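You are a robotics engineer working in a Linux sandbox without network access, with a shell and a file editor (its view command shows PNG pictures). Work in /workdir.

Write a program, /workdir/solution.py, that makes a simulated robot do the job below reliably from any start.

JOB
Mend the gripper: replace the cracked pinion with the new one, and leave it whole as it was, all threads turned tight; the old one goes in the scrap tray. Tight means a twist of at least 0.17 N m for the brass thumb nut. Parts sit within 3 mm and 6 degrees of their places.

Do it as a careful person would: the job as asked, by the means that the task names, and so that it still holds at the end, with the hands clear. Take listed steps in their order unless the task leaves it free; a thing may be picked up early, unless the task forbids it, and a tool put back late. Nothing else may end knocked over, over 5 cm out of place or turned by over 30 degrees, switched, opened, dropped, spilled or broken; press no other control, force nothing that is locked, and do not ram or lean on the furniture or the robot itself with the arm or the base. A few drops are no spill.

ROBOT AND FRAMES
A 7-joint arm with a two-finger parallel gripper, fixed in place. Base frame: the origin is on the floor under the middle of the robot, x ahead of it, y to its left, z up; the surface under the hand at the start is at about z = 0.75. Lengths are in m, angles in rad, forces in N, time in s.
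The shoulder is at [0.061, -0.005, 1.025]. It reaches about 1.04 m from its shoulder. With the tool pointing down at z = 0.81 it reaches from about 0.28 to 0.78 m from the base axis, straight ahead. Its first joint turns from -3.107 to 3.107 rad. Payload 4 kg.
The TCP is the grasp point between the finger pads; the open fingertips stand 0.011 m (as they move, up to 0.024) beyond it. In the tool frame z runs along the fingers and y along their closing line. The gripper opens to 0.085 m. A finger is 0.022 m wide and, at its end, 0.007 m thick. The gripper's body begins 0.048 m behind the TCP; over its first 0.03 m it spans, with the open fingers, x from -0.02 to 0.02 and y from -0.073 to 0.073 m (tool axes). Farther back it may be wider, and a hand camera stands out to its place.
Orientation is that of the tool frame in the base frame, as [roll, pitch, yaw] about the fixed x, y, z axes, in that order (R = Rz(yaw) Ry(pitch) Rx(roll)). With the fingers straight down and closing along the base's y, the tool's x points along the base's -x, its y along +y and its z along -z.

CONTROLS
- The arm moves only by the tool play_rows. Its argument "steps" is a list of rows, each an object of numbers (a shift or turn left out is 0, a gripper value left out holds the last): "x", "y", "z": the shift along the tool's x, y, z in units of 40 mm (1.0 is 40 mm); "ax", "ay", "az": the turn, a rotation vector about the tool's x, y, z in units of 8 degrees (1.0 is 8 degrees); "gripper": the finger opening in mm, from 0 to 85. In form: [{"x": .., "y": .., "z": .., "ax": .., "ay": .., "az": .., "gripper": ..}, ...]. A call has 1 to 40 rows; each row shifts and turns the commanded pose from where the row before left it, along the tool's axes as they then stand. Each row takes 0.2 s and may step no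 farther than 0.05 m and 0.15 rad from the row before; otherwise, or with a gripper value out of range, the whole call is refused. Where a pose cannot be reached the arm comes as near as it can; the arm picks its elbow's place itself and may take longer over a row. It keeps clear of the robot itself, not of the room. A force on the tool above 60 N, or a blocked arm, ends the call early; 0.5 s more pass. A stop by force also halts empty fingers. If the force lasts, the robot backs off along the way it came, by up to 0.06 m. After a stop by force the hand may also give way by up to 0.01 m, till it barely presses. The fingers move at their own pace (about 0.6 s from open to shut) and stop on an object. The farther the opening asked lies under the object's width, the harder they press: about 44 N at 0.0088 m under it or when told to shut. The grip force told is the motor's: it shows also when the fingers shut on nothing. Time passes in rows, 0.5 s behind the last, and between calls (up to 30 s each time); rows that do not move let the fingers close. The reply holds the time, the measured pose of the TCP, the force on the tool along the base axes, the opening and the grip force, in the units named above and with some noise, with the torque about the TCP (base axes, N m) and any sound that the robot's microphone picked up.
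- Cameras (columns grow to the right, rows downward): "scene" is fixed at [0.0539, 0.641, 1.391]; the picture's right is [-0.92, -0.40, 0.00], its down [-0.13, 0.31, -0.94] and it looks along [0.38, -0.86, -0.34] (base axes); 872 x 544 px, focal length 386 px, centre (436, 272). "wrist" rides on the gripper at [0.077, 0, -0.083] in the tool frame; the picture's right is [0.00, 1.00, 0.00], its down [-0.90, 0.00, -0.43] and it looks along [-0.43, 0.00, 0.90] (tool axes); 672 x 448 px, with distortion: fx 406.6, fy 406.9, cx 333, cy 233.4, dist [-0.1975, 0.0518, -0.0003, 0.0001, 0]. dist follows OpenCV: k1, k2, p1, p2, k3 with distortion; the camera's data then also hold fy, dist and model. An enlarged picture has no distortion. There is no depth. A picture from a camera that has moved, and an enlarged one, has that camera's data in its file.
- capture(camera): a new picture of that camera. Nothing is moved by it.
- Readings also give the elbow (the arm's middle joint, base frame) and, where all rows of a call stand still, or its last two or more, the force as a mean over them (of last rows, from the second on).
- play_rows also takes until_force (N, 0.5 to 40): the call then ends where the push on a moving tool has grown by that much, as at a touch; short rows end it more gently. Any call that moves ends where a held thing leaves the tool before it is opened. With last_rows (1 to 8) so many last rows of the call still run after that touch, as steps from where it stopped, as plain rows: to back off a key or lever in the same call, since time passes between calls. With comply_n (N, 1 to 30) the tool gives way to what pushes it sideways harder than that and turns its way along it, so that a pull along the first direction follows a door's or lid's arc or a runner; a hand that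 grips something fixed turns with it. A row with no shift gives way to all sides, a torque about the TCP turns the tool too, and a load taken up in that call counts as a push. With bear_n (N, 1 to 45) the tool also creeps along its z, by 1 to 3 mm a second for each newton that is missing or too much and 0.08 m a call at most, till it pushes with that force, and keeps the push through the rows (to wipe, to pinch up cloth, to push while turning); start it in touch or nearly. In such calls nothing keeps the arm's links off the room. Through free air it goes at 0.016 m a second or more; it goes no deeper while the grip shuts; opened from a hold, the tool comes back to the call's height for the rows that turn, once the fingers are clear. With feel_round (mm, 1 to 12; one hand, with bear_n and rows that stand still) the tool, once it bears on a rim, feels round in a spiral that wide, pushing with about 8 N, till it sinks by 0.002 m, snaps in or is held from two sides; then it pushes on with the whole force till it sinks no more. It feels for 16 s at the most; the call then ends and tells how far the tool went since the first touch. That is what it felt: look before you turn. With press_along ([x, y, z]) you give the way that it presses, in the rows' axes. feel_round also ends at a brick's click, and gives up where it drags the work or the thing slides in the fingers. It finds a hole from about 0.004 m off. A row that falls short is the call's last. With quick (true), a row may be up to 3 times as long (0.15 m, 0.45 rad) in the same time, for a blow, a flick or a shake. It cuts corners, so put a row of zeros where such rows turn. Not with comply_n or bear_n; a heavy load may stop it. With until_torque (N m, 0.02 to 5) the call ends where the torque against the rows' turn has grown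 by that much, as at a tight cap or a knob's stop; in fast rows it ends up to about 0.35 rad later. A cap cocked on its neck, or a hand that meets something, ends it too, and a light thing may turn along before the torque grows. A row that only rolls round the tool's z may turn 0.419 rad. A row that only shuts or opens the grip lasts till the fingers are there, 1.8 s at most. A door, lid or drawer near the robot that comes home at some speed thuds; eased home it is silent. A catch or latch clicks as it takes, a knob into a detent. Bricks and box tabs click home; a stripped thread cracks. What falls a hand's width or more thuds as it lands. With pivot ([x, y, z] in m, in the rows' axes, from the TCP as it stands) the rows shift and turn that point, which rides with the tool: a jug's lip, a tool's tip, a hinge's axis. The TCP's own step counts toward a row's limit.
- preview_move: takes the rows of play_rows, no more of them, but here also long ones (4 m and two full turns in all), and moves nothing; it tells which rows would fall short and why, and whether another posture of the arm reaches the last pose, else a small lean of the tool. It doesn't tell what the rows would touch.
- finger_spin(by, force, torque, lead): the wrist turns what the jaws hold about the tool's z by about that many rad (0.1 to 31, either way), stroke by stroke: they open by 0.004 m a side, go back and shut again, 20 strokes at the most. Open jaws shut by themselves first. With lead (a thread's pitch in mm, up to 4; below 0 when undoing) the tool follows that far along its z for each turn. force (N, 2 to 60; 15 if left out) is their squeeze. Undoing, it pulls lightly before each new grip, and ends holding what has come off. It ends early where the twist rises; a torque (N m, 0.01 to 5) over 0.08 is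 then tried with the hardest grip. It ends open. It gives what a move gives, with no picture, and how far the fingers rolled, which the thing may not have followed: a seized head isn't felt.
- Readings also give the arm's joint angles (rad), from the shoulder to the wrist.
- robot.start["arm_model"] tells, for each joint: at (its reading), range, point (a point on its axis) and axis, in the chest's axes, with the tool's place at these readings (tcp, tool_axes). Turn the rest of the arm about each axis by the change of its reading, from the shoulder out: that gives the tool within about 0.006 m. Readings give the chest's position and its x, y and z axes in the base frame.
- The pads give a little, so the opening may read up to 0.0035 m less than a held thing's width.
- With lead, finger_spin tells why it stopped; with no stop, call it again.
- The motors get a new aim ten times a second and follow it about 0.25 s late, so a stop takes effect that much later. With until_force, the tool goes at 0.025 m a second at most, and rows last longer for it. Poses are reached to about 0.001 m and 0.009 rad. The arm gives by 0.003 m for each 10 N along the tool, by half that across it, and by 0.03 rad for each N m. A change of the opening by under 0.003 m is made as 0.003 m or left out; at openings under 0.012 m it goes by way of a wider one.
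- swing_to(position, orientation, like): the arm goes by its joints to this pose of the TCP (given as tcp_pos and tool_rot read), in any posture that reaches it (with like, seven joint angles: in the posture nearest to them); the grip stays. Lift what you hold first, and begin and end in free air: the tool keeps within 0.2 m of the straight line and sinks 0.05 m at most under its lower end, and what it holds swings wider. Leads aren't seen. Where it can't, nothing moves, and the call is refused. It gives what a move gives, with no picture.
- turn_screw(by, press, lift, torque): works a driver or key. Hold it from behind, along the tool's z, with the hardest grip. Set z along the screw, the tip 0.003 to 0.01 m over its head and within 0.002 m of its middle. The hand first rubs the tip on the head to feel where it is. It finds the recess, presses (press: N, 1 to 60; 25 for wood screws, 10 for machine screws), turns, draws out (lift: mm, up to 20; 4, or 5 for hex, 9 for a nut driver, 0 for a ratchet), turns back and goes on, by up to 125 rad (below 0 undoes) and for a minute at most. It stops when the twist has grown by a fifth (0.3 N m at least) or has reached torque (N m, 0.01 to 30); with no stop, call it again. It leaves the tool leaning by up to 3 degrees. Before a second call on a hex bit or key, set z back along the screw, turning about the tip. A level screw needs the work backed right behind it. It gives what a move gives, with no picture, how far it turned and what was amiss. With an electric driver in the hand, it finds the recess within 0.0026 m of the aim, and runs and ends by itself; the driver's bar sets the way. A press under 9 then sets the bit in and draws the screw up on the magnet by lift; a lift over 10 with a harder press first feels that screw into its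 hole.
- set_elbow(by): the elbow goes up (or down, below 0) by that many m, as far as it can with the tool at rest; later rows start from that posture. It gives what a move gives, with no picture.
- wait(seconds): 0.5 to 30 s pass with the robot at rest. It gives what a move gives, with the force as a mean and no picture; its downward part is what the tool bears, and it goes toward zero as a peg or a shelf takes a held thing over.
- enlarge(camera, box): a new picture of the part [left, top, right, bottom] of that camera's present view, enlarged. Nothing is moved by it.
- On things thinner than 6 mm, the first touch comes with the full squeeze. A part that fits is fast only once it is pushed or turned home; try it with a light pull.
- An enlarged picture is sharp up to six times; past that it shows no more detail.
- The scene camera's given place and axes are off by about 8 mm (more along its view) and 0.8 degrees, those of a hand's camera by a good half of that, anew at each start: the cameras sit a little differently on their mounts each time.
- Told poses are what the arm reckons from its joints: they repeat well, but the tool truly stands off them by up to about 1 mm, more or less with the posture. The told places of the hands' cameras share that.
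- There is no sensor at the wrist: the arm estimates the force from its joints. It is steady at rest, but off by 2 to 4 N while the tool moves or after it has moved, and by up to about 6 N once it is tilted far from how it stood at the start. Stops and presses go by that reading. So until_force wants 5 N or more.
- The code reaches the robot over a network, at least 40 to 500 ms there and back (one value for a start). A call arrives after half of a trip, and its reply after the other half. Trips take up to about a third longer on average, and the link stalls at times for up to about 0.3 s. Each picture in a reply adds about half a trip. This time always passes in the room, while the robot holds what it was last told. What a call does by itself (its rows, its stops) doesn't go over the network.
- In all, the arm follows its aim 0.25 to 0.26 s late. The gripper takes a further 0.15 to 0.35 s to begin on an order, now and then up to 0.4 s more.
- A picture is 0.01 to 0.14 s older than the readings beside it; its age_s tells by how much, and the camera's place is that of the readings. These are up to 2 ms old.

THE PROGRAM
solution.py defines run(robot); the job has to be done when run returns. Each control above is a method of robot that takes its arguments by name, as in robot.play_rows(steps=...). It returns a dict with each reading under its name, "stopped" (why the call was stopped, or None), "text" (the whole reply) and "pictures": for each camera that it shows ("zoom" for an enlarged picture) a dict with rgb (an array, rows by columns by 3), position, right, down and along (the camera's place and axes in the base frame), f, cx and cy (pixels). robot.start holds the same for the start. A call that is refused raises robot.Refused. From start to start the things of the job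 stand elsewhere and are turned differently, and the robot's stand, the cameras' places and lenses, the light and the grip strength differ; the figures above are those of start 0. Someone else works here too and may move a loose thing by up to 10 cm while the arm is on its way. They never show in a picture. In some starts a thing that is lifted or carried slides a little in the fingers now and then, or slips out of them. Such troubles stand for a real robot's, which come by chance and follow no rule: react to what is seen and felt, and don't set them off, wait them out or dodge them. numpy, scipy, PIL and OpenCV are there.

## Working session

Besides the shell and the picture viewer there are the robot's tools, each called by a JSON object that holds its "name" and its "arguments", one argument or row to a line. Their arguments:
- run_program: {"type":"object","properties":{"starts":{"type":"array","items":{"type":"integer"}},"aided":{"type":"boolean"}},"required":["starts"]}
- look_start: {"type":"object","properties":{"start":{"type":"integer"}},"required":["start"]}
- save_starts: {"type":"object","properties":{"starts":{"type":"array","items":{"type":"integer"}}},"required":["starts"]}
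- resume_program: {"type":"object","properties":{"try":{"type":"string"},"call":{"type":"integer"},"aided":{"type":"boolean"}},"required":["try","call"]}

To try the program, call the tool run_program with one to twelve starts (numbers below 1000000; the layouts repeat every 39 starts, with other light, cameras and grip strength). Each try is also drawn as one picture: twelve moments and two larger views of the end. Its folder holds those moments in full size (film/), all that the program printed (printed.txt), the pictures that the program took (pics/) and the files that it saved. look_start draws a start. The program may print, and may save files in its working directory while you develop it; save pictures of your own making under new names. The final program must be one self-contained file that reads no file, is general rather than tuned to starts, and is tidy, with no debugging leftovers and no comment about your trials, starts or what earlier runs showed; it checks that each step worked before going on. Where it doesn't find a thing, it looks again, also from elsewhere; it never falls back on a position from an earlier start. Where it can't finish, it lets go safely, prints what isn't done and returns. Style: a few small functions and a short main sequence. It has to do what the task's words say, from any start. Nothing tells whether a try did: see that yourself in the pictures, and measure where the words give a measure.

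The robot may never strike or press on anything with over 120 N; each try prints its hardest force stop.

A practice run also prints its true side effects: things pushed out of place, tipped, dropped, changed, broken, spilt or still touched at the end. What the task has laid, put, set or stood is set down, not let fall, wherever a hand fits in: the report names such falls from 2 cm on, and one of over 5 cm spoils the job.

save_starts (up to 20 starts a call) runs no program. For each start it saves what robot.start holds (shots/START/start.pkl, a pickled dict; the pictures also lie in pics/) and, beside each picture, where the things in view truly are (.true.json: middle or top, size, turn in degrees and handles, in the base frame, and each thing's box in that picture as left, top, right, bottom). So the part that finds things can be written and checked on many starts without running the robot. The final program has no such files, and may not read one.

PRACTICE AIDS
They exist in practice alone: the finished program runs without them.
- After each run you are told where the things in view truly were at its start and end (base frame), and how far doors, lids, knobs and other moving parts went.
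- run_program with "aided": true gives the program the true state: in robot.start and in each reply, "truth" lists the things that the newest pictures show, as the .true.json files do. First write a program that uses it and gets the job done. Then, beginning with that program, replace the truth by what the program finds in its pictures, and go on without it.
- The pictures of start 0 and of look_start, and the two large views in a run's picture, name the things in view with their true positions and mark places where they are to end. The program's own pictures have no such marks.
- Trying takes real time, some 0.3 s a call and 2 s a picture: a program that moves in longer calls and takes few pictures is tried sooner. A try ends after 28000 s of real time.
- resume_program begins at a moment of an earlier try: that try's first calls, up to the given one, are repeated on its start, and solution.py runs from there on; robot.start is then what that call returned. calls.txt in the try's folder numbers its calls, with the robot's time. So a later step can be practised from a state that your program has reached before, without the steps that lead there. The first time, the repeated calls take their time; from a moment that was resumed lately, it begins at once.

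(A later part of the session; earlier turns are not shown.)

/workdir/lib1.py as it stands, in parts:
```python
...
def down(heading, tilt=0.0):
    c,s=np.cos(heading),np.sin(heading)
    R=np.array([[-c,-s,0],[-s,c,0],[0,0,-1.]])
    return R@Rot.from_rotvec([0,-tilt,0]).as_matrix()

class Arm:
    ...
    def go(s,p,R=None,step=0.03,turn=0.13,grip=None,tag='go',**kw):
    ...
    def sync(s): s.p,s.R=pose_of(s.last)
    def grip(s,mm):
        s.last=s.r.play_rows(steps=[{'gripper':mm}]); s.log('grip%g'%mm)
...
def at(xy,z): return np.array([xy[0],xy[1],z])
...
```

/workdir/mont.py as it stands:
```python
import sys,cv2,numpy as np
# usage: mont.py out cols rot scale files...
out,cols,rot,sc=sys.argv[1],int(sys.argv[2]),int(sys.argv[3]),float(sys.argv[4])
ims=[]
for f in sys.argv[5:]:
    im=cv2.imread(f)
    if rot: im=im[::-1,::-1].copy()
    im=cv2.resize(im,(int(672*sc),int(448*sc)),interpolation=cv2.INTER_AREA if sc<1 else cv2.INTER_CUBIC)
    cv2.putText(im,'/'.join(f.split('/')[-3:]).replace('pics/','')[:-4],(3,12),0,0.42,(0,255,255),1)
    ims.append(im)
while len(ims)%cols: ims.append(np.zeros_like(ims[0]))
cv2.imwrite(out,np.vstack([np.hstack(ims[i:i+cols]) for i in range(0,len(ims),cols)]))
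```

View /tmp/a.png

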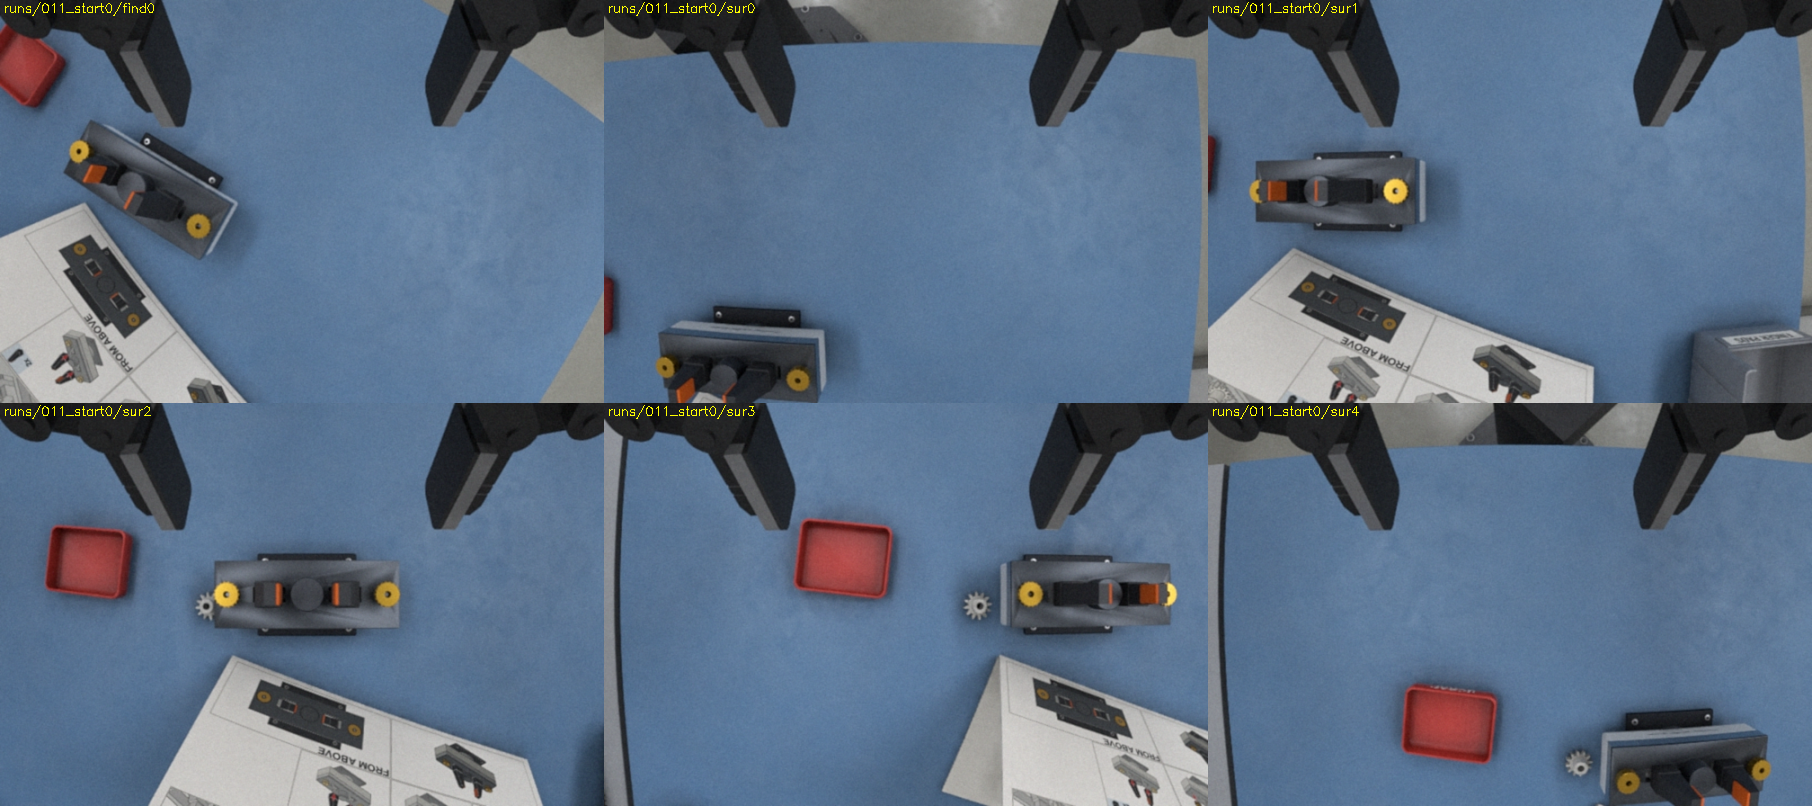

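View /tmp/b.png

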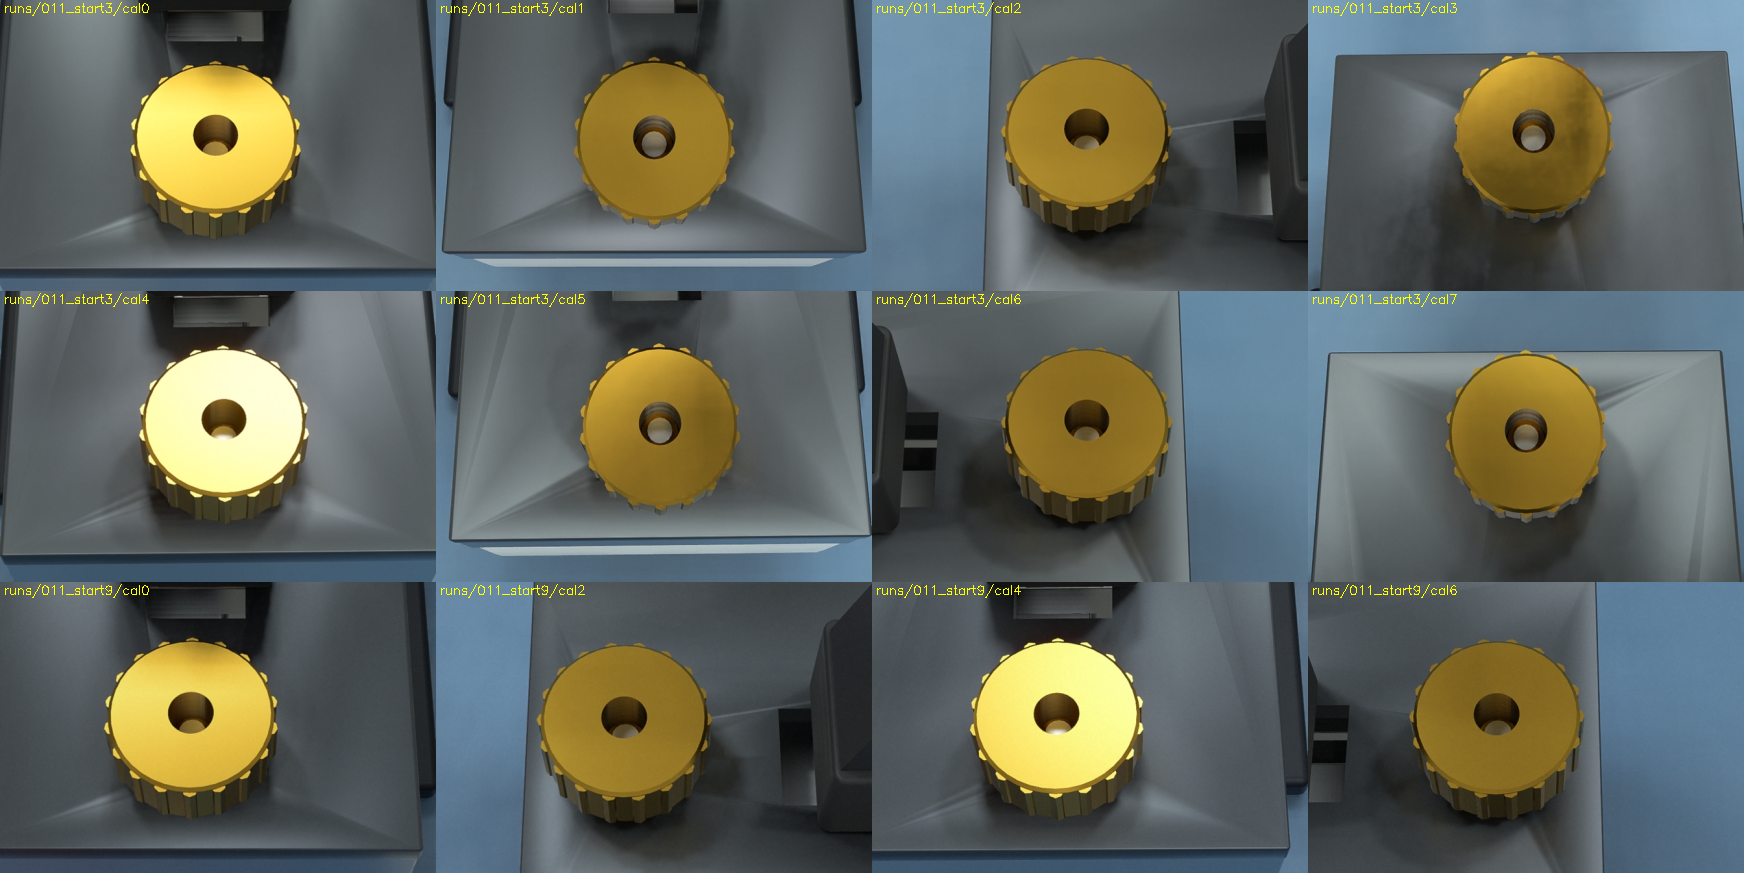

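View /workdir/start0/pics/000_scene.png

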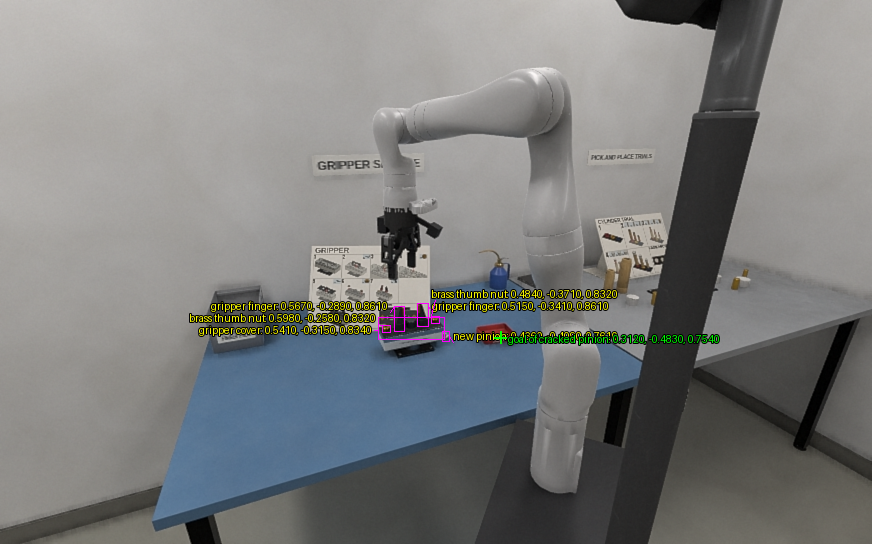

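```bash
cd /workdir && ls runs/007_start0/*.pkl runs/008_start0/*.pkl runs/009_start0/*.pkl runs/010_start0/*.pkl | tr '\n' ' '; python3 mont.py /tmp/a.png 5 0 0.55 $(ls runs/007_start0/*.pkl runs/008_start0/*.pkl | sed 's/pkl/png/'); python3 mont.py /tmp/b.png 6 0 0.48 $(ls runs/009_start0/*.pkl runs/010_start0/*.pkl | sed 's/pkl/png/')
```

```text
runs/007_start0/f0_above.pkl runs/007_start0/f0_before.pkl runs/007_start0/f0_grip.pkl runs/007_start0/f0_held.pkl runs/007_start0/f0_parked.pkl runs/007_start0/f1_above.pkl runs/007_start0/f1_before.pkl runs/007_start0/f1_grip.pkl runs/007_start0/f1_held.pkl runs/007_start0/f1_parked.pkl runs/007_start0/n0_above.pkl runs/007_start0/n0_before.pkl runs/007_start0/n0_spun.pkl runs/008_start0/cover_above.pkl runs/008_start0/cover_grip.pkl runs/008_start0/cover_held.pkl runs/008_start0/cover_parked.pkl runs/008_start0/n0_held.pkl runs/008_start0/n0_parked.pkl runs/008_start0/n0_spun.pkl runs/008_start0/n1_above.pkl runs/008_start0/n1_held.pkl runs/008_start0/n1_parked.pkl runs/008_start0/n1_spun.pkl runs/008_start0/open.pkl runs/008_start0/open_z.pkl runs/008_start0/open_z2.pkl runs/008_start0/open_z3.pkl runs/008_start0/open_z4.pkl runs/008_start0/open_z5.pkl runs/009_start0/axle.pkl runs/009_start0/axle_top.pkl runs/009_start0/axle_top2.pkl runs/009_start0/bush_grip.pkl runs/009_start0/bush_held.pkl runs/009_start0/bush_parked.pkl runs/009_start0/new_above.pkl runs/009_start0/new_held.pkl runs/009_start0/new_in.pkl runs/009_start0/new_over.pkl runs/009_start0/old_above.pkl runs/009_start0/old_grip.pkl runs/009_start0/old_held.pkl runs/009_start0/tray.pkl runs/010_start0/bush_in.pkl runs/010_start0/cover_in.pkl runs/010_start0/cover_over.pkl runs/010_start0/end.pkl runs/010_start0/f0_on.pkl runs/010_start0/f1_on.pkl runs/010_start0/n0_on.pkl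 runs/010_start0/n0_spun.pkl runs/010_start0/n1_on.pkl runs/010_start0/n1_spun.pkl runs/010_start0/post0.pkl runs/010_start0/post1.pkl runs/010_start0/stud0.pkl runs/010_start0/stud1.pkl 
```

View /tmp/a.png

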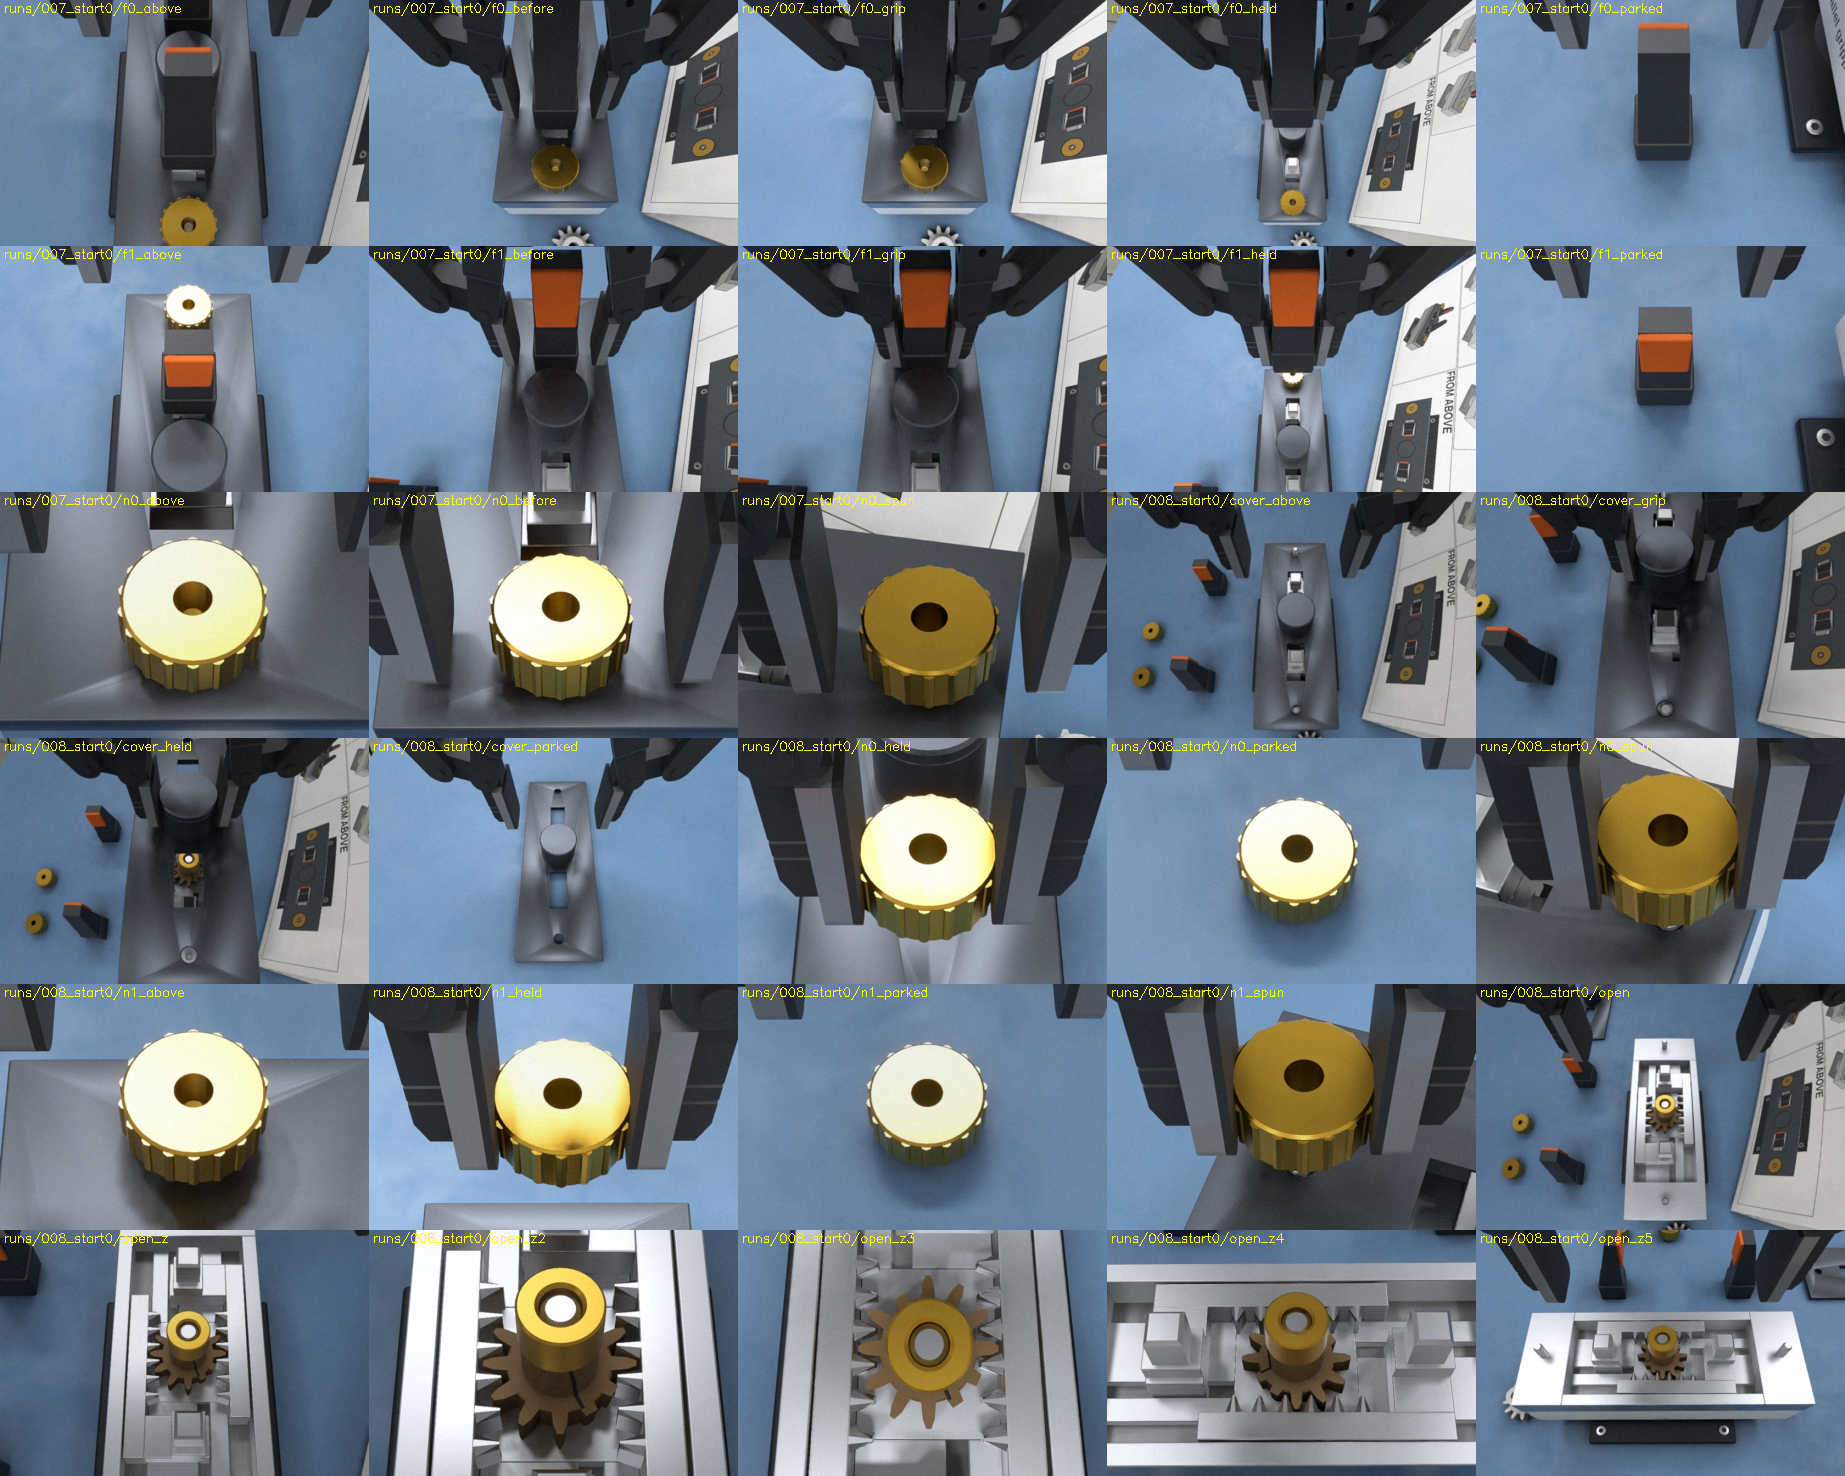

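View /tmp/b.png

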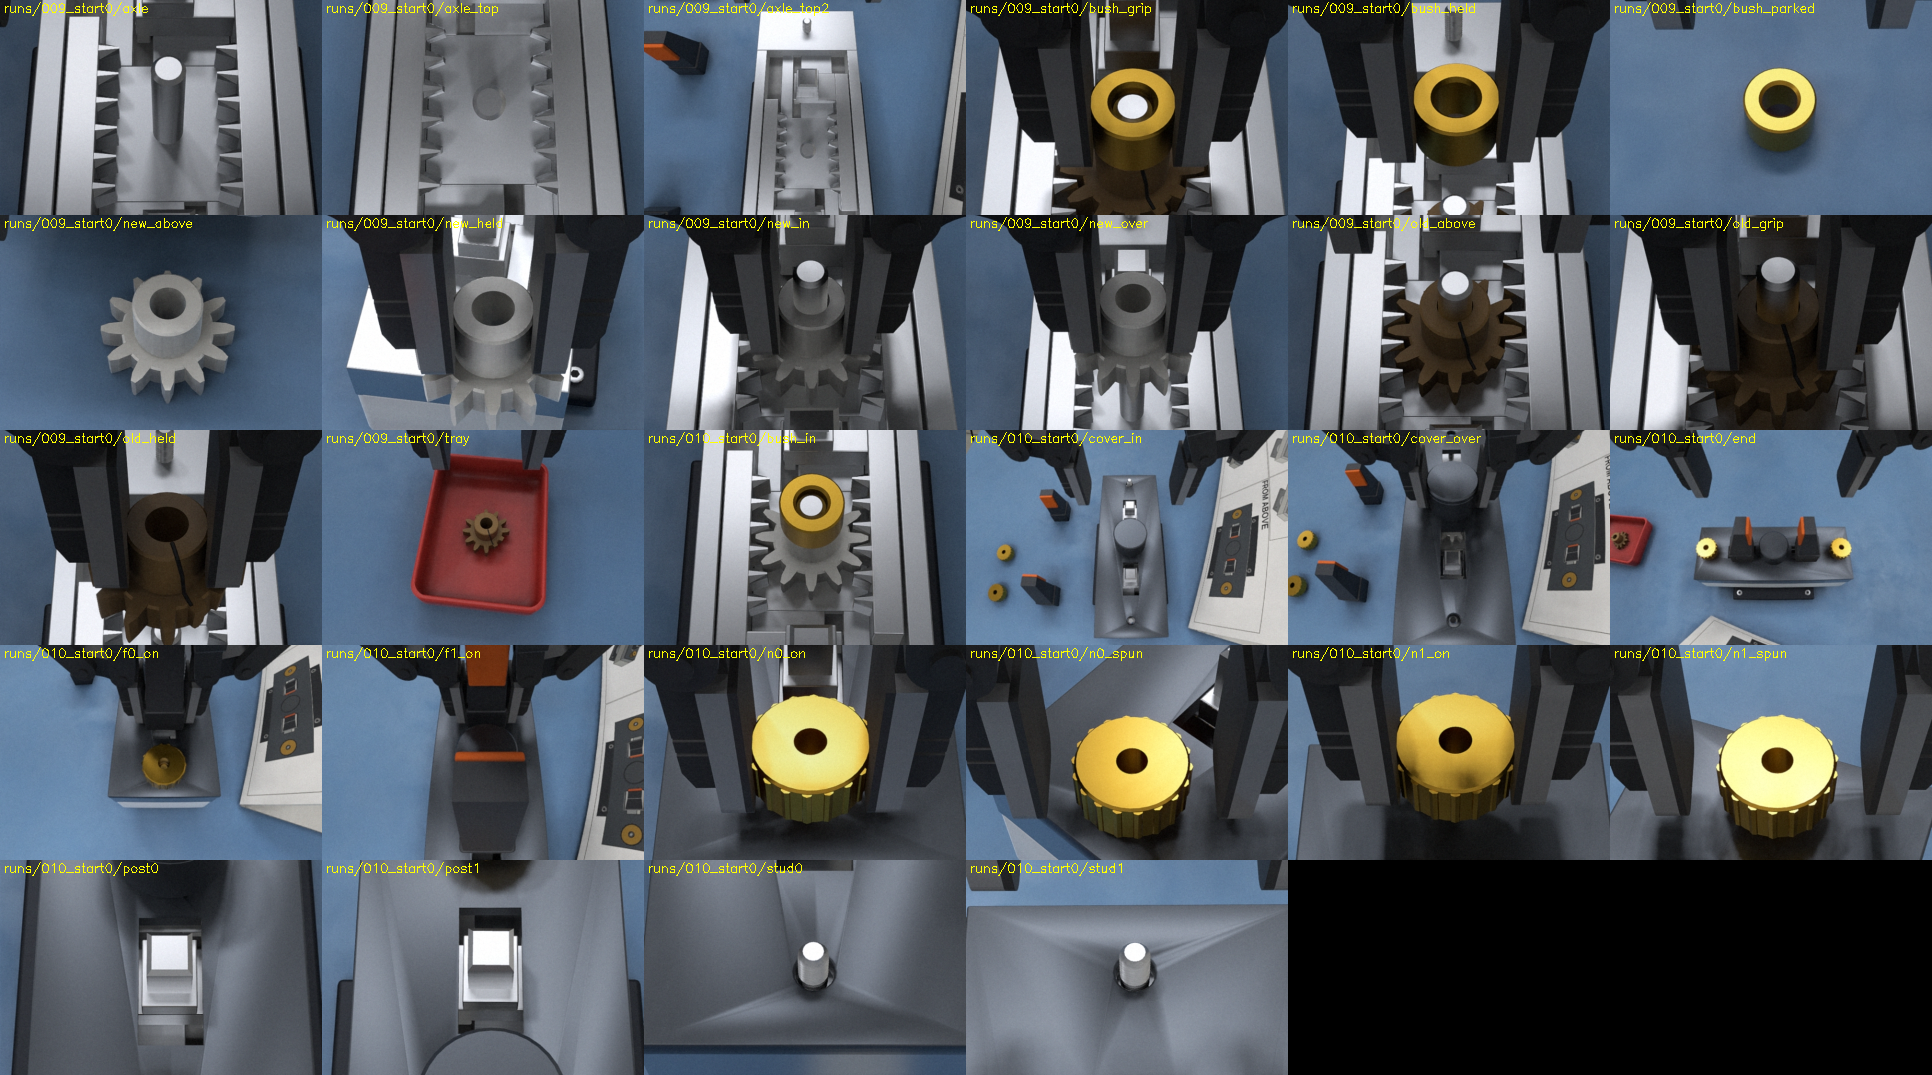

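```bash
cd /workdir && grep -n "^tw\|grip\|nut" runs/011_start0/printed.txt | cut -c1-220; echo; cut -c1-330 runs/010_start0/printed.txt | grep -n "spin\|nut" | head -40; python3 - <<'E'
import pickle,json,numpy as np
d=pickle.load(open('shots/0/start.pkl','rb')); print(d.keys()); print(d['arm_model'])
for s in range(39):
    d=pickle.load(open(f'shots/{s}/start.pkl','rb'))
    T=json.load(open(f'shots/{s}/pics/000_scene.true.json'))['things']
    c=[t for t in T if t['name']=='gripper cover'][0]; C=np.array(c['centre'][:2])
    print(s,d['chest position'],d['arm_model']['joints'][1]['point'] if 'joints' in d['arm_model'] else '',np.round([np.linalg.norm(np.array(t['centre'][:2])-C) for t in T if t['name']=='gripper finger'],3),C,c['yaw'],d['tcp_pos'],d['tool_rot'])
E
```

```text
18:grip0 60.0 [ 484.3 -371.4  851.8] e [-0.13  0.17  0.4 ] [-1.83  0.99  0.2 ] F [0.5, 0.1, 0.9] T [0.16, 0.11, -0.03] op 0.0244 44.2 q7 -1.511 ['mean force: [0.32, 0.24, 0.94]']
19:tw 62.4 [ 484.3 -371.4  851.8] e [-0.13  0.17  0.4 ] [  0.29   0.29 -18.81] F [-1.2, 1.8, 2.1] T [0.24, 0.1, 0.05] op 0.0244 44.0 q7 -1.529 ['mean force: [-1.49, 1.94, 2.44]']
20:tw 64.8 [ 484.3 -371.4  851.8] e [-0.13  0.17  0.4 ] [ -0.29  -0.28 -37.81] F [-2.1, 2.2, 2.1] T [0.22, -0.13, 0.01] op 0.0244 43.9 q7 -1.545 ['mean force: [-1.98, 2.21, 2.11]']
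21:tw 67.2 [ 484.3 -371.4  851.8] e [-0.13  0.17  0.4 ] [  0.3    0.28 -59.81] F [-2.8, 3.4, 1.8] T [0.33, -0.11, 0.05] op 0.0244 44.0 q7 -1.56 ['mean force: [-2.42, 3.23, 1.52]']
22:tw 69.5 [ 484.3 -371.4  851.8] e [-0.13  0.17  0.4 ] [  0.3    0.28 -81.81] F [-3.1, 3.4, 1.3] T [0.25, -0.11, 0.11] op 0.0244 43.7 q7 -1.58 ['mean force: [-3.4, 3.63, 1.8]']
23:tw 72.1 [ 484.3 -371.4  851.8] e [-0.13  0.17  0.4 ] [   0.3     0.27 -101.81] F [-2.1, 2.9, 1.7] T [0.26, -0.05, 0.08] op 0.0244 44.3 q7 -1.595 ['mean force: [-1.86, 2.57, 1.58]']
24:tw 74.5 [ 484.3 -371.4  851.8] e [-0.13  0.17  0.4 ] [   0.44    0.39 -125.81] F [-0.1, 0.8, 0.6] T [0.37, 0.16, 0.03] op 0.0244 43.7 q7 -1.616 ['mean force: [-0.67, 1.47, 1.33]']
25:tw 76.8 [ 484.3 -371.4  851.8] e [-0.13  0.17  0.4 ] [  -0.11    2.56 -142.81] F [-1.7, 2.4, 1.6] T [0.08, -0.09, 0.08] op 0.0244 43.6 q7 -1.632 ['mean force: [-1.76, 2.45, 2.18]']
26:tw 79.2 [ 484.3 -371.5  851.7] e [-0.13  0.07  0.3 ] [   1.46    3.85 -167.81] F [-2.3, 2.5, 1.0] T [-0.09, -0.17, 0.09] op 0.0244 44.1 q7 -1.653 ['mean force: [-2.06, 2.72, 1.54]']
27:tw 81.6 [ 484.3 -371.5  851.7] e [-0.13  0.07  0.3 ] [   3.02    5.12 -182.81] F [-0.4, 0.8, 2.2] T [-0.12, 0.03, 0.02] op 0.0244 43.8 q7 -1.667 ['mean force: [-0.15, 0.25, 1.21]']
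28:tw 84.0 [ 484.3 -371.5  851.7] e [-0.13  0.07  0.3 ] [   3.87    5.71 -208.81] F [-3.7, 3.1, 2.9] T [0.01, -0.24, 0.1] op 0.0244 43.8 q7 -1.688 ['mean force: [-2.74, 1.75, 1.73]']
29:tw 86.4 [ 484.3 -371.4  851.7] e [-0.13  0.17  0.3 ] [  -1.57    1.31 -226.81] F [-0.7, 0.4, 0.3] T [-0.11, -0.11, 0.08] op 0.0244 44.3 q7 -1.703 ['mean force: [-0.5, 0.77, 0.8]']
30:tw 88.8 [ 484.3 -371.4  851.7] e [-0.13  0.17  0.3 ] [   0.39    5.38 -250.81] F [-1.8, 2.7, 2.4] T [0.03, 0.01, 0.05] op 0.0244 43.8 q7 -1.724 ['mean force: [-1.18, 1.84, 2.09]']
31:tw 91.2 [ 484.2 -371.5  851.6] e [-0.23  0.07  0.2 ] [   3.44    6.4  -268.81] F [-0.8, 1.9, 0.6] T [0.45, 0.3, 0.05] op 0.0244 43.6 q7 -1.738 ['mean force: [-1.23, 2.36, 1.32]']
32:tw 93.6 [ 484.1 -371.5  851.6] e [-0.33  0.07  0.2 ] [   0.29    3.97 -293.81] F [-0.2, 0.3, 2.9] T [0.36, 0.21, -0.02] op 0.0244 44.2 q7 -1.759 ['mean force: [-0.59, 0.34, 2.28]']
33:tw 96.0 [ 484.2 -371.5  851.6] e [-0.23  0.07  0.2 ] [   1.14    4.56 -308.81] F [1.4, -0.3, 1.5] T [-0.01, -0.01, -0.05] op 0.0244 43.8 q7 -1.773 ['mean force: [1.31, -0.11, 1.83]']
34:tw 98.3 [ 484.  -371.6  851.5] e [-0.43 -0.03  0.1 ] [   0.61    5.37 -334.81] F [1.1, -1.6, 1.7] T [0.33, 0.13, 0.0] op 0.0244 43.8 q7 -1.794 ['mean force: [0.5, -0.3, 2.19]']
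35:tw 100.7 [ 484.1 -371.6  851.5] e [-0.33 -0.03  0.1 ] [   1.24    4.54 -352.81] F [0.3, 0.3, 2.5] T [0.05, -0.08, -0.01] op 0.0244 43.7 q7 -1.808 ['mean force: [1.07, -0.59, 1.9]']
36:tw 103.1 [ 483.9 -371.6  851.4] e [-0.53 -0.03  0.  ] [   1.87    3.69 -380.81] F [0.4, -1.6, 1.9] T [0.42, 0.16, -0.09] op 0.0241 44.3 q7 -1.831 ['mean force: [-0.38, -0.23, 2.47]']
37:tw 105.5 [ 483.9 -371.7  851.4] e [-0.53 -0.13  0.  ] [   3.86    6.19 -398.81] F [-1.2, 3.1, 3.5] T [0.27, 0.28, -0.02] op 0.0241 43.5 q7 -1.847 ['mean force: [-1.11, 2.61, 2.88]']
38:tw 107.9 [ 483.8 -371.6  851.5] e [-0.63 -0.03  0.1 ] [  -1.85    3.6  -416.81] F [1.3, -0.2, 1.5] T [0.33, 0.46, -0.22] op 0.0241 44.0 q7 -1.864 ['mean force: [0.62, 0.3, 1.93]']
39:tw 110.3 [ 483.7 -371.7  851.4] e [-0.73 -0.13  0.  ] [   1.44    4.49 -439.81] F [-1.7, 3.0, 0.6] T [0.04, 0.13, -0.07] op 0.0241 43.9 q7 -1.881 ['mean force: [-1.29, 2.68, 1.29]']
40:tw 112.7 [ 483.8 -371.7  851.4] e [-0.63 -0.13  0.  ] [   2.13    7.26 -458.82] F [-1.8, 2.6, 0.5] T [0.37, 0.27, -0.05] op 0.0241 43.5 q7 -1.899 ['mean force: [-2.46, 3.52, 1.37]']
41:tw 115.0 [ 483.8 -371.7  851.4] e [-0.63 -0.13  0.  ] [   5.69    3.45 -481.8 ] F [-3.1, 2.8, 1.4] T [0.4, 0.29, 0.05] op 0.0235 43.7 q7 -1.913 ['mean force: [-3.12, 2.86, 1.11]']
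42:tw 117.4 [ 483.9 -371.6  851.3] e [-0.53 -0.03 -0.1 ] [   4.87    2.88 -502.8 ] F [-3.9, 3.6, 2.3] T [0.11, -0.01, 0.18] op 0.0235 43.4 q7 -1.932 ['mean force: [-3.36, 2.69, 1.09]']
43:grip40 118.6 [ 484.3 -371.6  851.3] e [-0.13 -0.03 -0.1 ] [   1.39    0.82 -502.81] F [-0.1, -0.8, 1.4] T [0.16, -0.03, -0.06] op 0.0409 0.0 q7 -1.934 ['mean force: [-1.33, 0.99, 1.18]']
45:    brass thumb nut [0.598, -0.258, 0.832] [0.024, 0.024, 0.015] -135.0 0 [0.824, 0.839]
46:    brass thumb nut [0.484, -0.371, 0.832] [0.024, 0.024, 0.015] -150.0 0 [0.824, 0.839]

39:    brass thumb nut [0.413, -0.173, 0.757] [0.024, 0.024, 0.015] 44.0 0 [0.75, 0.765]
40:    brass thumb nut [0.484, -0.371, 0.838] [0.024, 0.024, 0.015] -138.0 0 [0.83, 0.845]
41:spin 778.3 [ 484.5 -371.3  856.5] e [ 0.6  0.1 -1. ] [   -8.81    -9.56 -1748.2 ] F [-0.5, 0.7, 1.6] T [-0.02, -0.03, 0.09] op 0.0361 0.1 q7 -2.855 ['mean force: [-0.54, 0.56, 1.49]', 'fingers rolled: 14.312', 'strokes: 6']
42:    brass thumb nut [0.413, -0.173, 0.757] [0.024, 0.024, 0.015] 44.0 0 [0.75, 0.765]
43:    brass thumb nut [0.484, -0.371, 0.836] [0.024, 0.024, 0.015] 121.0 0 [0.828, 0.843]
44:spin 839.7 [ 484.2 -370.8  855. ] e [-0.3  0.5 -1.5] [-1.8   6.06 -6.05] F [0.9, 0.1, 0.2] T [0.06, 0.17, -0.02] op 0.0361 0.0 q7 -2.864 ['mean force: [0.71, 0.03, 0.34]', 'fingers rolled: 12.566', 'strokes: 5']
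45:    brass thumb nut [0.413, -0.173, 0.757] [0.024, 0.024, 0.015] 44.0 0 [0.75, 0.765]
46:    brass thumb nut [0.484, -0.371, 0.834] [0.024, 0.024, 0.015] 119.0 0 [0.826, 0.841]
47:spin 907.1 [ 484.2 -371.2  853.8] e [ 0.  -0.4 -1.2] [  19.94   31.51 2477.92] F [0.4, -0.6, 0.8] T [0.18, 0.01, 0.04] op 0.0367 0.0 q7 -0.709 ['mean force: [0.3, -0.62, 1.03]', 'fingers rolled: 10.978', 'strokes: 6', 'stopped: the twist at the wrist rose to the torque asked for']
48:    brass thumb nut [0.413, -0.173, 0.757] [0.024, 0.024, 0.015] 44.0 0 [0.75, 0.765]
49:    brass thumb nut [0.484, -0.371, 0.832] [0.024, 0.024, 0.015] -168.0 0 [0.824, 0.839]
62:    brass thumb nut [0.598, -0.258, 0.838] [0.024, 0.024, 0.015] 45.0 0 [0.83, 0.845]
63:    brass thumb nut [0.484, -0.371, 0.832] [0.024, 0.024, 0.015] -168.0 0 [0.824, 0.839]
64:spin 990.9 [ 598.1 -258.7  857.2] e [ 0.  -1.3 -0.8] [    4.7     -3.96 -1398.18] F [-0.3, 0.7, 1.1] T [0.3, -0.05, -0.03] op 0.0361 0.1 q7 -2.873 ['mean force: [-0.4, 0.68, 1.23]', 'fingers rolled: 13.963', 'strokes: 5']
65:    brass thumb nut [0.598, -0.258, 0.836] [0.024, 0.024, 0.015] -35.0 0 [0.828, 0.843]
66:    brass thumb nut [0.484, -0.371, 0.832] [0.024, 0.024, 0.015] -168.0 0 [0.824, 0.839]
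67:spin 1052.0 [ 597.1 -257.8  856.6] e [-1.   0.9 -0.6] [-6.92  6.12 -3.02] F [-0.4, 0.5, 1.5] T [0.07, -0.08, 0.01] op 0.0361 0.1 q7 -2.883 ['mean force: [-0.39, 0.56, 1.63]', 'fingers rolled: 12.566', 'strokes: 5']
68:    brass thumb nut [0.598, -0.258, 0.834] [0.024, 0.024, 0.015] -34.0 0 [0.826, 0.841]
69:    brass thumb nut [0.484, -0.371, 0.832] [0.024, 0.024, 0.015] -168.0 0 [0.824, 0.839]
70:spin 1120.6 [ 597.  -259.   856.4] e [-0.1 -1.2 -0.2] [   6.17    8.71 1752.16] F [0.2, -0.9, 0.7] T [0.17, 0.08, 0.07] op 0.0367 0.0 q7 -1.326 ['mean force: [0.3, -0.71, 0.68]', 'fingers rolled: 11.449', 'strokes: 6', 'stopped: the twist at the wrist rose to the torque asked for']
71:    brass thumb nut [0.598, -0.258, 0.832] [0.024, 0.024, 0.015] 20.0 0 [0.824, 0.839]
72:    brass thumb nut [0.484, -0.371, 0.832] [0.024, 0.024, 0.015] -168.0 0 [0.824, 0.839]
131:    brass thumb nut [0.598, -0.258, 0.832] [0.024, 0.024, 0.015] 20.0 0 [0.824, 0.839]
133:    brass thumb nut [0.484, -0.371, 0.832] [0.024, 0.024, 0.015] -168.0 0 [0.824, 0.839]
dict_keys(['stopped', 'text', 'time', 'tcp_pos', 'tool_rot', 'contact_force', 'torque', 'opening', 'grasp_force', 'joint angles', 'elbow', 'chest position', 'chest axes', 'pictures', 'arm_model'])
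{'at': [0.2412, 0.22969, 0.65397, 1.47585, -0.13893, 1.4837, -2.72917], 'range': [[-3.05433, 3.05433], [-2.19911, 2.19911], [-3.05433, 3.05433], [0.03491, 2.53073], [-3.05433, 3.05433], [-2.04204, 2.04204], [-3.05433, 3.05433]], 'point': [[0.06, 0.0, -0.1284], [0.0613, -0.0052, 0.0], [0.1093, 0.0, 0.2049], [0.1583, 0.0173, 0.4088], [0.351, -0.0601, 0.3897], [0.4477, -0.1022, 0.3805], [0.4477, -0.1021, 0.213]], 'axis': [[0.0, 0.0, 1.0], [-0.2388, 0.9711, 0.0], [-0.221, -0.0544, -0.9738], [0.3857, 0.9122, -0.1385], [-0.9127, 0.3992, 0.0874], [0.4007, 0.9162, -0.0005], [0.0006, 0.0003, 1.0]], 'slides': [False, False, False, False, False, False, False], 'tcp': [0.4476, -0.1022, 0.071], 'tool_axes': [[-1.0, -0.0001, 0.0006], [-0.0001, 1.0, -0.0003], [-0.0006, -0.0003, -1.0]]}
0 [0.0, 0.0, 1.0247]  [0.037 0.037] [ 0.541 -0.315] -135.0 [0.4476, -0.1021, 1.0958] [3.141, 0.0, 3.142]
1 [-0.0001, 0.0001, 1.0246]  [0.037 0.037] [ 0.541 -0.315] -135.0 [0.2651, -0.3763, 1.0694] [-3.14, 0.0, 3.141]
2 [0.0, -0.0, 1.0249]  [0.037 0.037] [ 0.541 -0.315] -135.0 [0.2913, -0.3303, 1.0416] [3.141, 0.0, 3.142]
3 [-0.0001, -0.0, 1.0247]  [0.037 0.037] [ 0.506 -0.35 ] -135.0 [0.376, -0.0114, 1.1259] [3.14, 0.002, 3.14]
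4 [-0.0, -0.0, 1.0249]  [0.037 0.037] [ 0.576 -0.35 ] -135.0 [0.4568, 0.0522, 1.0341] [3.142, 0.0, 3.141]
5 [-0.0001, 0.0002, 1.0249]  [0.037 0.037] [ 0.612 -0.244] -135.0 [0.4595, 0.0169, 1.1202] [3.141, 0.0, 3.141]
6 [-0.0, -0.0, 1.0248]  [0.037 0.037] [ 0.506 -0.35 ] -135.0 [0.3247, -0.29, 1.107] [3.14, -0.002, -3.14]
7 [-0.0001, -0.0002, 1.0248]  [0.037 0.037] [ 0.612 -0.315] -135.0 [0.3712, -0.2697, 1.1359] [-3.141, 0.0, 3.14]
8 [-0.0001, -0.0, 1.0247]  [0.037 0.037] [ 0.47  -0.385] -135.0 [0.4464, -0.0824, 1.1358] [-3.141, 0.0, 3.142]
9 [-0.0001, -0.0, 1.0248]  [0.037 0.037] [ 0.647 -0.35 ] -135.0 [0.4594, -0.0213, 1.0327] [3.14, 0.0, 3.142]
10 [0.0001, 0.0002, 1.0247]  [0.037 0.037] [ 0.576 -0.35 ] -135.0 [0.2424, -0.2877, 1.1125] [-3.14, 0.002, 3.138]
11 [0.0, 0.0, 1.0247]  [0.037 0.037] [ 0.647 -0.35 ] -135.0 [0.4338, 0.1039, 1.1292] [3.14, 0.001, -3.141]
12 [0.0, -0.0001, 1.025]  [0.037 0.037] [ 0.541 -0.385] -135.0 [0.3563, -0.2788, 1.1306] [-3.141, 0.0, -3.142]
13 [-0.0001, 0.0001, 1.0248]  [0.037 0.037] [ 0.576 -0.279] -135.0 [0.4575, -0.0482, 1.0902] [3.142, 0.002, 3.14]
14 [-0.0001, -0.0001, 1.0247]  [0.037 0.037] [ 0.576 -0.421] -135.0 [0.2548, -0.277, 1.1323] [3.141, 0.0, -3.142]
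15 [0.0001, 0.0, 1.025]  [0.037 0.037] [0.705 0.21 ] -90.0 [0.4427, 0.0069, 1.0513] [-3.142, 0.002, 3.142]
16 [0.0001, -0.0001, 1.025]  [0.037 0.037] [ 0.647 -0.279] -135.0 [0.3648, 0.0929, 1.1358] [-3.138, 0.004, -3.135]
17 [0.0001, -0.0, 1.0249]  [0.037 0.037] [ 0.576 -0.421] -135.0 [0.4586, 0.0319, 1.0935] [-3.142, 0.0, 3.142]
18 [0.0001, -0.0, 1.0247]  [0.037 0.037] [ 0.647 -0.35 ] -135.0 [0.3644, -0.28, 1.1083] [-3.142, 0.0, 3.141]
19 [-0.0001, -0.0001, 1.0247]  [0.037 0.037] [ 0.506 -0.35 ] -135.0 [0.3452, -0.3074, 1.0487] [-3.141, 0.0, -3.142]
20 [-0.0, -0.0001, 1.0247]  [0.037 0.037] [ 0.647 -0.35 ] -135.0 [0.1211, -0.3563, 1.1043] [-3.141, 0.0, 3.14]
21 [-0.0001, -0.0, 1.0249]  [0.037 0.037] [ 0.576 -0.35 ] -135.0 [0.1249, -0.3547, 1.0891] [-3.141, 0.0, -3.142]
22 [0.0001, -0.0, 1.025]  [0.037 0.037] [ 0.612 -0.315] -135.0 [0.5041, -0.1521, 1.0445] [-3.141, -0.002, 3.139]
23 [-0.0, 0.0001, 1.0249]  [0.038 0.037] [ 0.612 -0.385] -135.0 [0.0632, -0.3706, 1.1024] [3.139, 0.0, -3.14]
24 [-0.0, -0.0001, 1.0249]  [0.037 0.037] [ 0.576 -0.421] -135.0 [0.2979, -0.3454, 1.0486] [3.142, 0.0, -3.141]
25 [-0.0001, -0.0, 1.025]  [0.037 0.037] [ 0.541 -0.385] -135.0 [0.0525, -0.3733, 1.1156] [-3.14, 0.002, 3.142]
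26 [-0.0002, -0.0001, 1.0249]  [0.037 0.037] [ 0.647 -0.35 ] -135.0 [0.5356, -0.0899, 1.0371] [3.142, 0.0, 3.14]
27 [-0.0, -0.0001, 1.0249]  [0.038 0.037] [ 0.612 -0.385] -135.0 [0.1803, -0.4227, 1.0271] [3.14, 0.0, -3.142]
28 [-0.0001, 0.0001, 1.0248]  [0.037 0.037] [ 0.647 -0.279] -135.0 [0.4467, 0.1092, 1.1237] [-3.142, 0.0, 3.142]
29 [-0.0, -0.0, 1.0248]  [0.037 0.037] [ 0.541 -0.315] -135.0 [0.1762, -0.3846, 1.0711] [3.141, -0.002, 3.141]
30 [-0.0, 0.0001, 1.0247]  [0.037 0.037] [ 0.47  -0.385] -135.0 [0.4865, -0.2422, 1.0461] [-3.14, 0.0, 3.142]
31 [-0.0003, 0.0001, 1.0248]  [0.037 0.037] [ 0.576 -0.421] -135.0 [0.28, -0.3646, 1.0487] [-3.141, 0.002, 3.14]
32 [-0.0, -0.0002, 1.0248]  [0.037 0.037] [0.705 0.11 ] -90.0 [0.4582, 0.0393, 1.0539] [-3.142, 0.0, 3.142]
33 [-0.0001, -0.0, 1.0247]  [0.037 0.037] [ 0.541 -0.385] -135.0 [0.0806, -0.4522, 1.0524] [-3.142, 0.0, 3.14]
34 [-0.0001, -0.0001, 1.0248]  [0.037 0.037] [ 0.541 -0.385] -135.0 [0.4225, 0.0483, 1.1024] [3.14, 0.002, -3.141]
35 [0.0001, 0.0, 1.0247]  [0.037 0.037] [ 0.505 -0.421] -135.0 [0.0052, -0.3765, 1.1188] [3.141, 0.0, -3.142]
36 [-0.0, 0.0001, 1.0249]  [0.037 0.037] [ 0.26  -0.555] -180.0 [0.3149, -0.3352, 1.0375] [-3.141, 0.0, 3.14]
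37 [-0.0, 0.0002, 1.0249]  [0.037 0.037] [ 0.647 -0.35 ] -135.0 [0.4297, -0.3325, 1.0604] [-3.14, 0.0, -3.14]
38 [0.0, -0.0001, 1.0248]  [0.037 0.037] [ 0.26  -0.555] -180.0 [0.4655, -0.2805, 1.0514] [-3.14, 0.0, -3.14]
```

```bash
cd /workdir && cat lib1.py > solution.py && cat >> solution.py <<'E'
def run(robot):
    a=Arm(robot)
    a.log=lambda tag:None
    C=np.array([0.5409,-0.3147]); H=np.radians(45); U=np.array([np.cos(H),np.sin(H)]); V=np.array([-U[1],U[0]])
    f=C-0.038*U; pk=C+0.13*V
    a.go(at(f,1.0),down(H),grip=45); a.go(at(f,0.8534)); a.grip(0); a.go(at(f,0.88),step=0.005); a.go(at(f,0.94)); a.go(at(pk,0.94)); a.go(at(pk,0.785)); a.go(at(pk,0.77),step=0.002,until_force=6); a.grip(45); a.go(at(pk,0.94))
    n=C-0.08*U
    a.go(at(n,0.94),grip=40); a.go(at(n,0.8514))
    def yaw():
        T=robot.capture(camera='wrist')['truth']
        return [(t['yaw'],t['foot_top_z']) for t in T if 'nut' in t['name'] and np.linalg.norm(np.array(t['centre'][:2])-n)<0.01]
    print(yaw())
    for by,tq in ((-1.5,0.6),(4,0.05),(3,0.12),(3,0.18),(3,0.25),(3,0.35),(3,0.45),(3,0.6),(3,0.9),(3,1.5)):
        r=robot.finger_spin(by=by,force=30,torque=tq,lead=float(np.sign(by)))
        print(by,tq,r['time'],yaw(),r['torque'],[l for l in r['text'].split('\n') if l.startswith(('fingers','stro','stop','heard'))])
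        a.last=r; a.sync(); h=np.arctan2(-a.R[1,0],-a.R[0,0]); a.go(at(n,0.8514),down(h))
E
```

```text
(no output)
```

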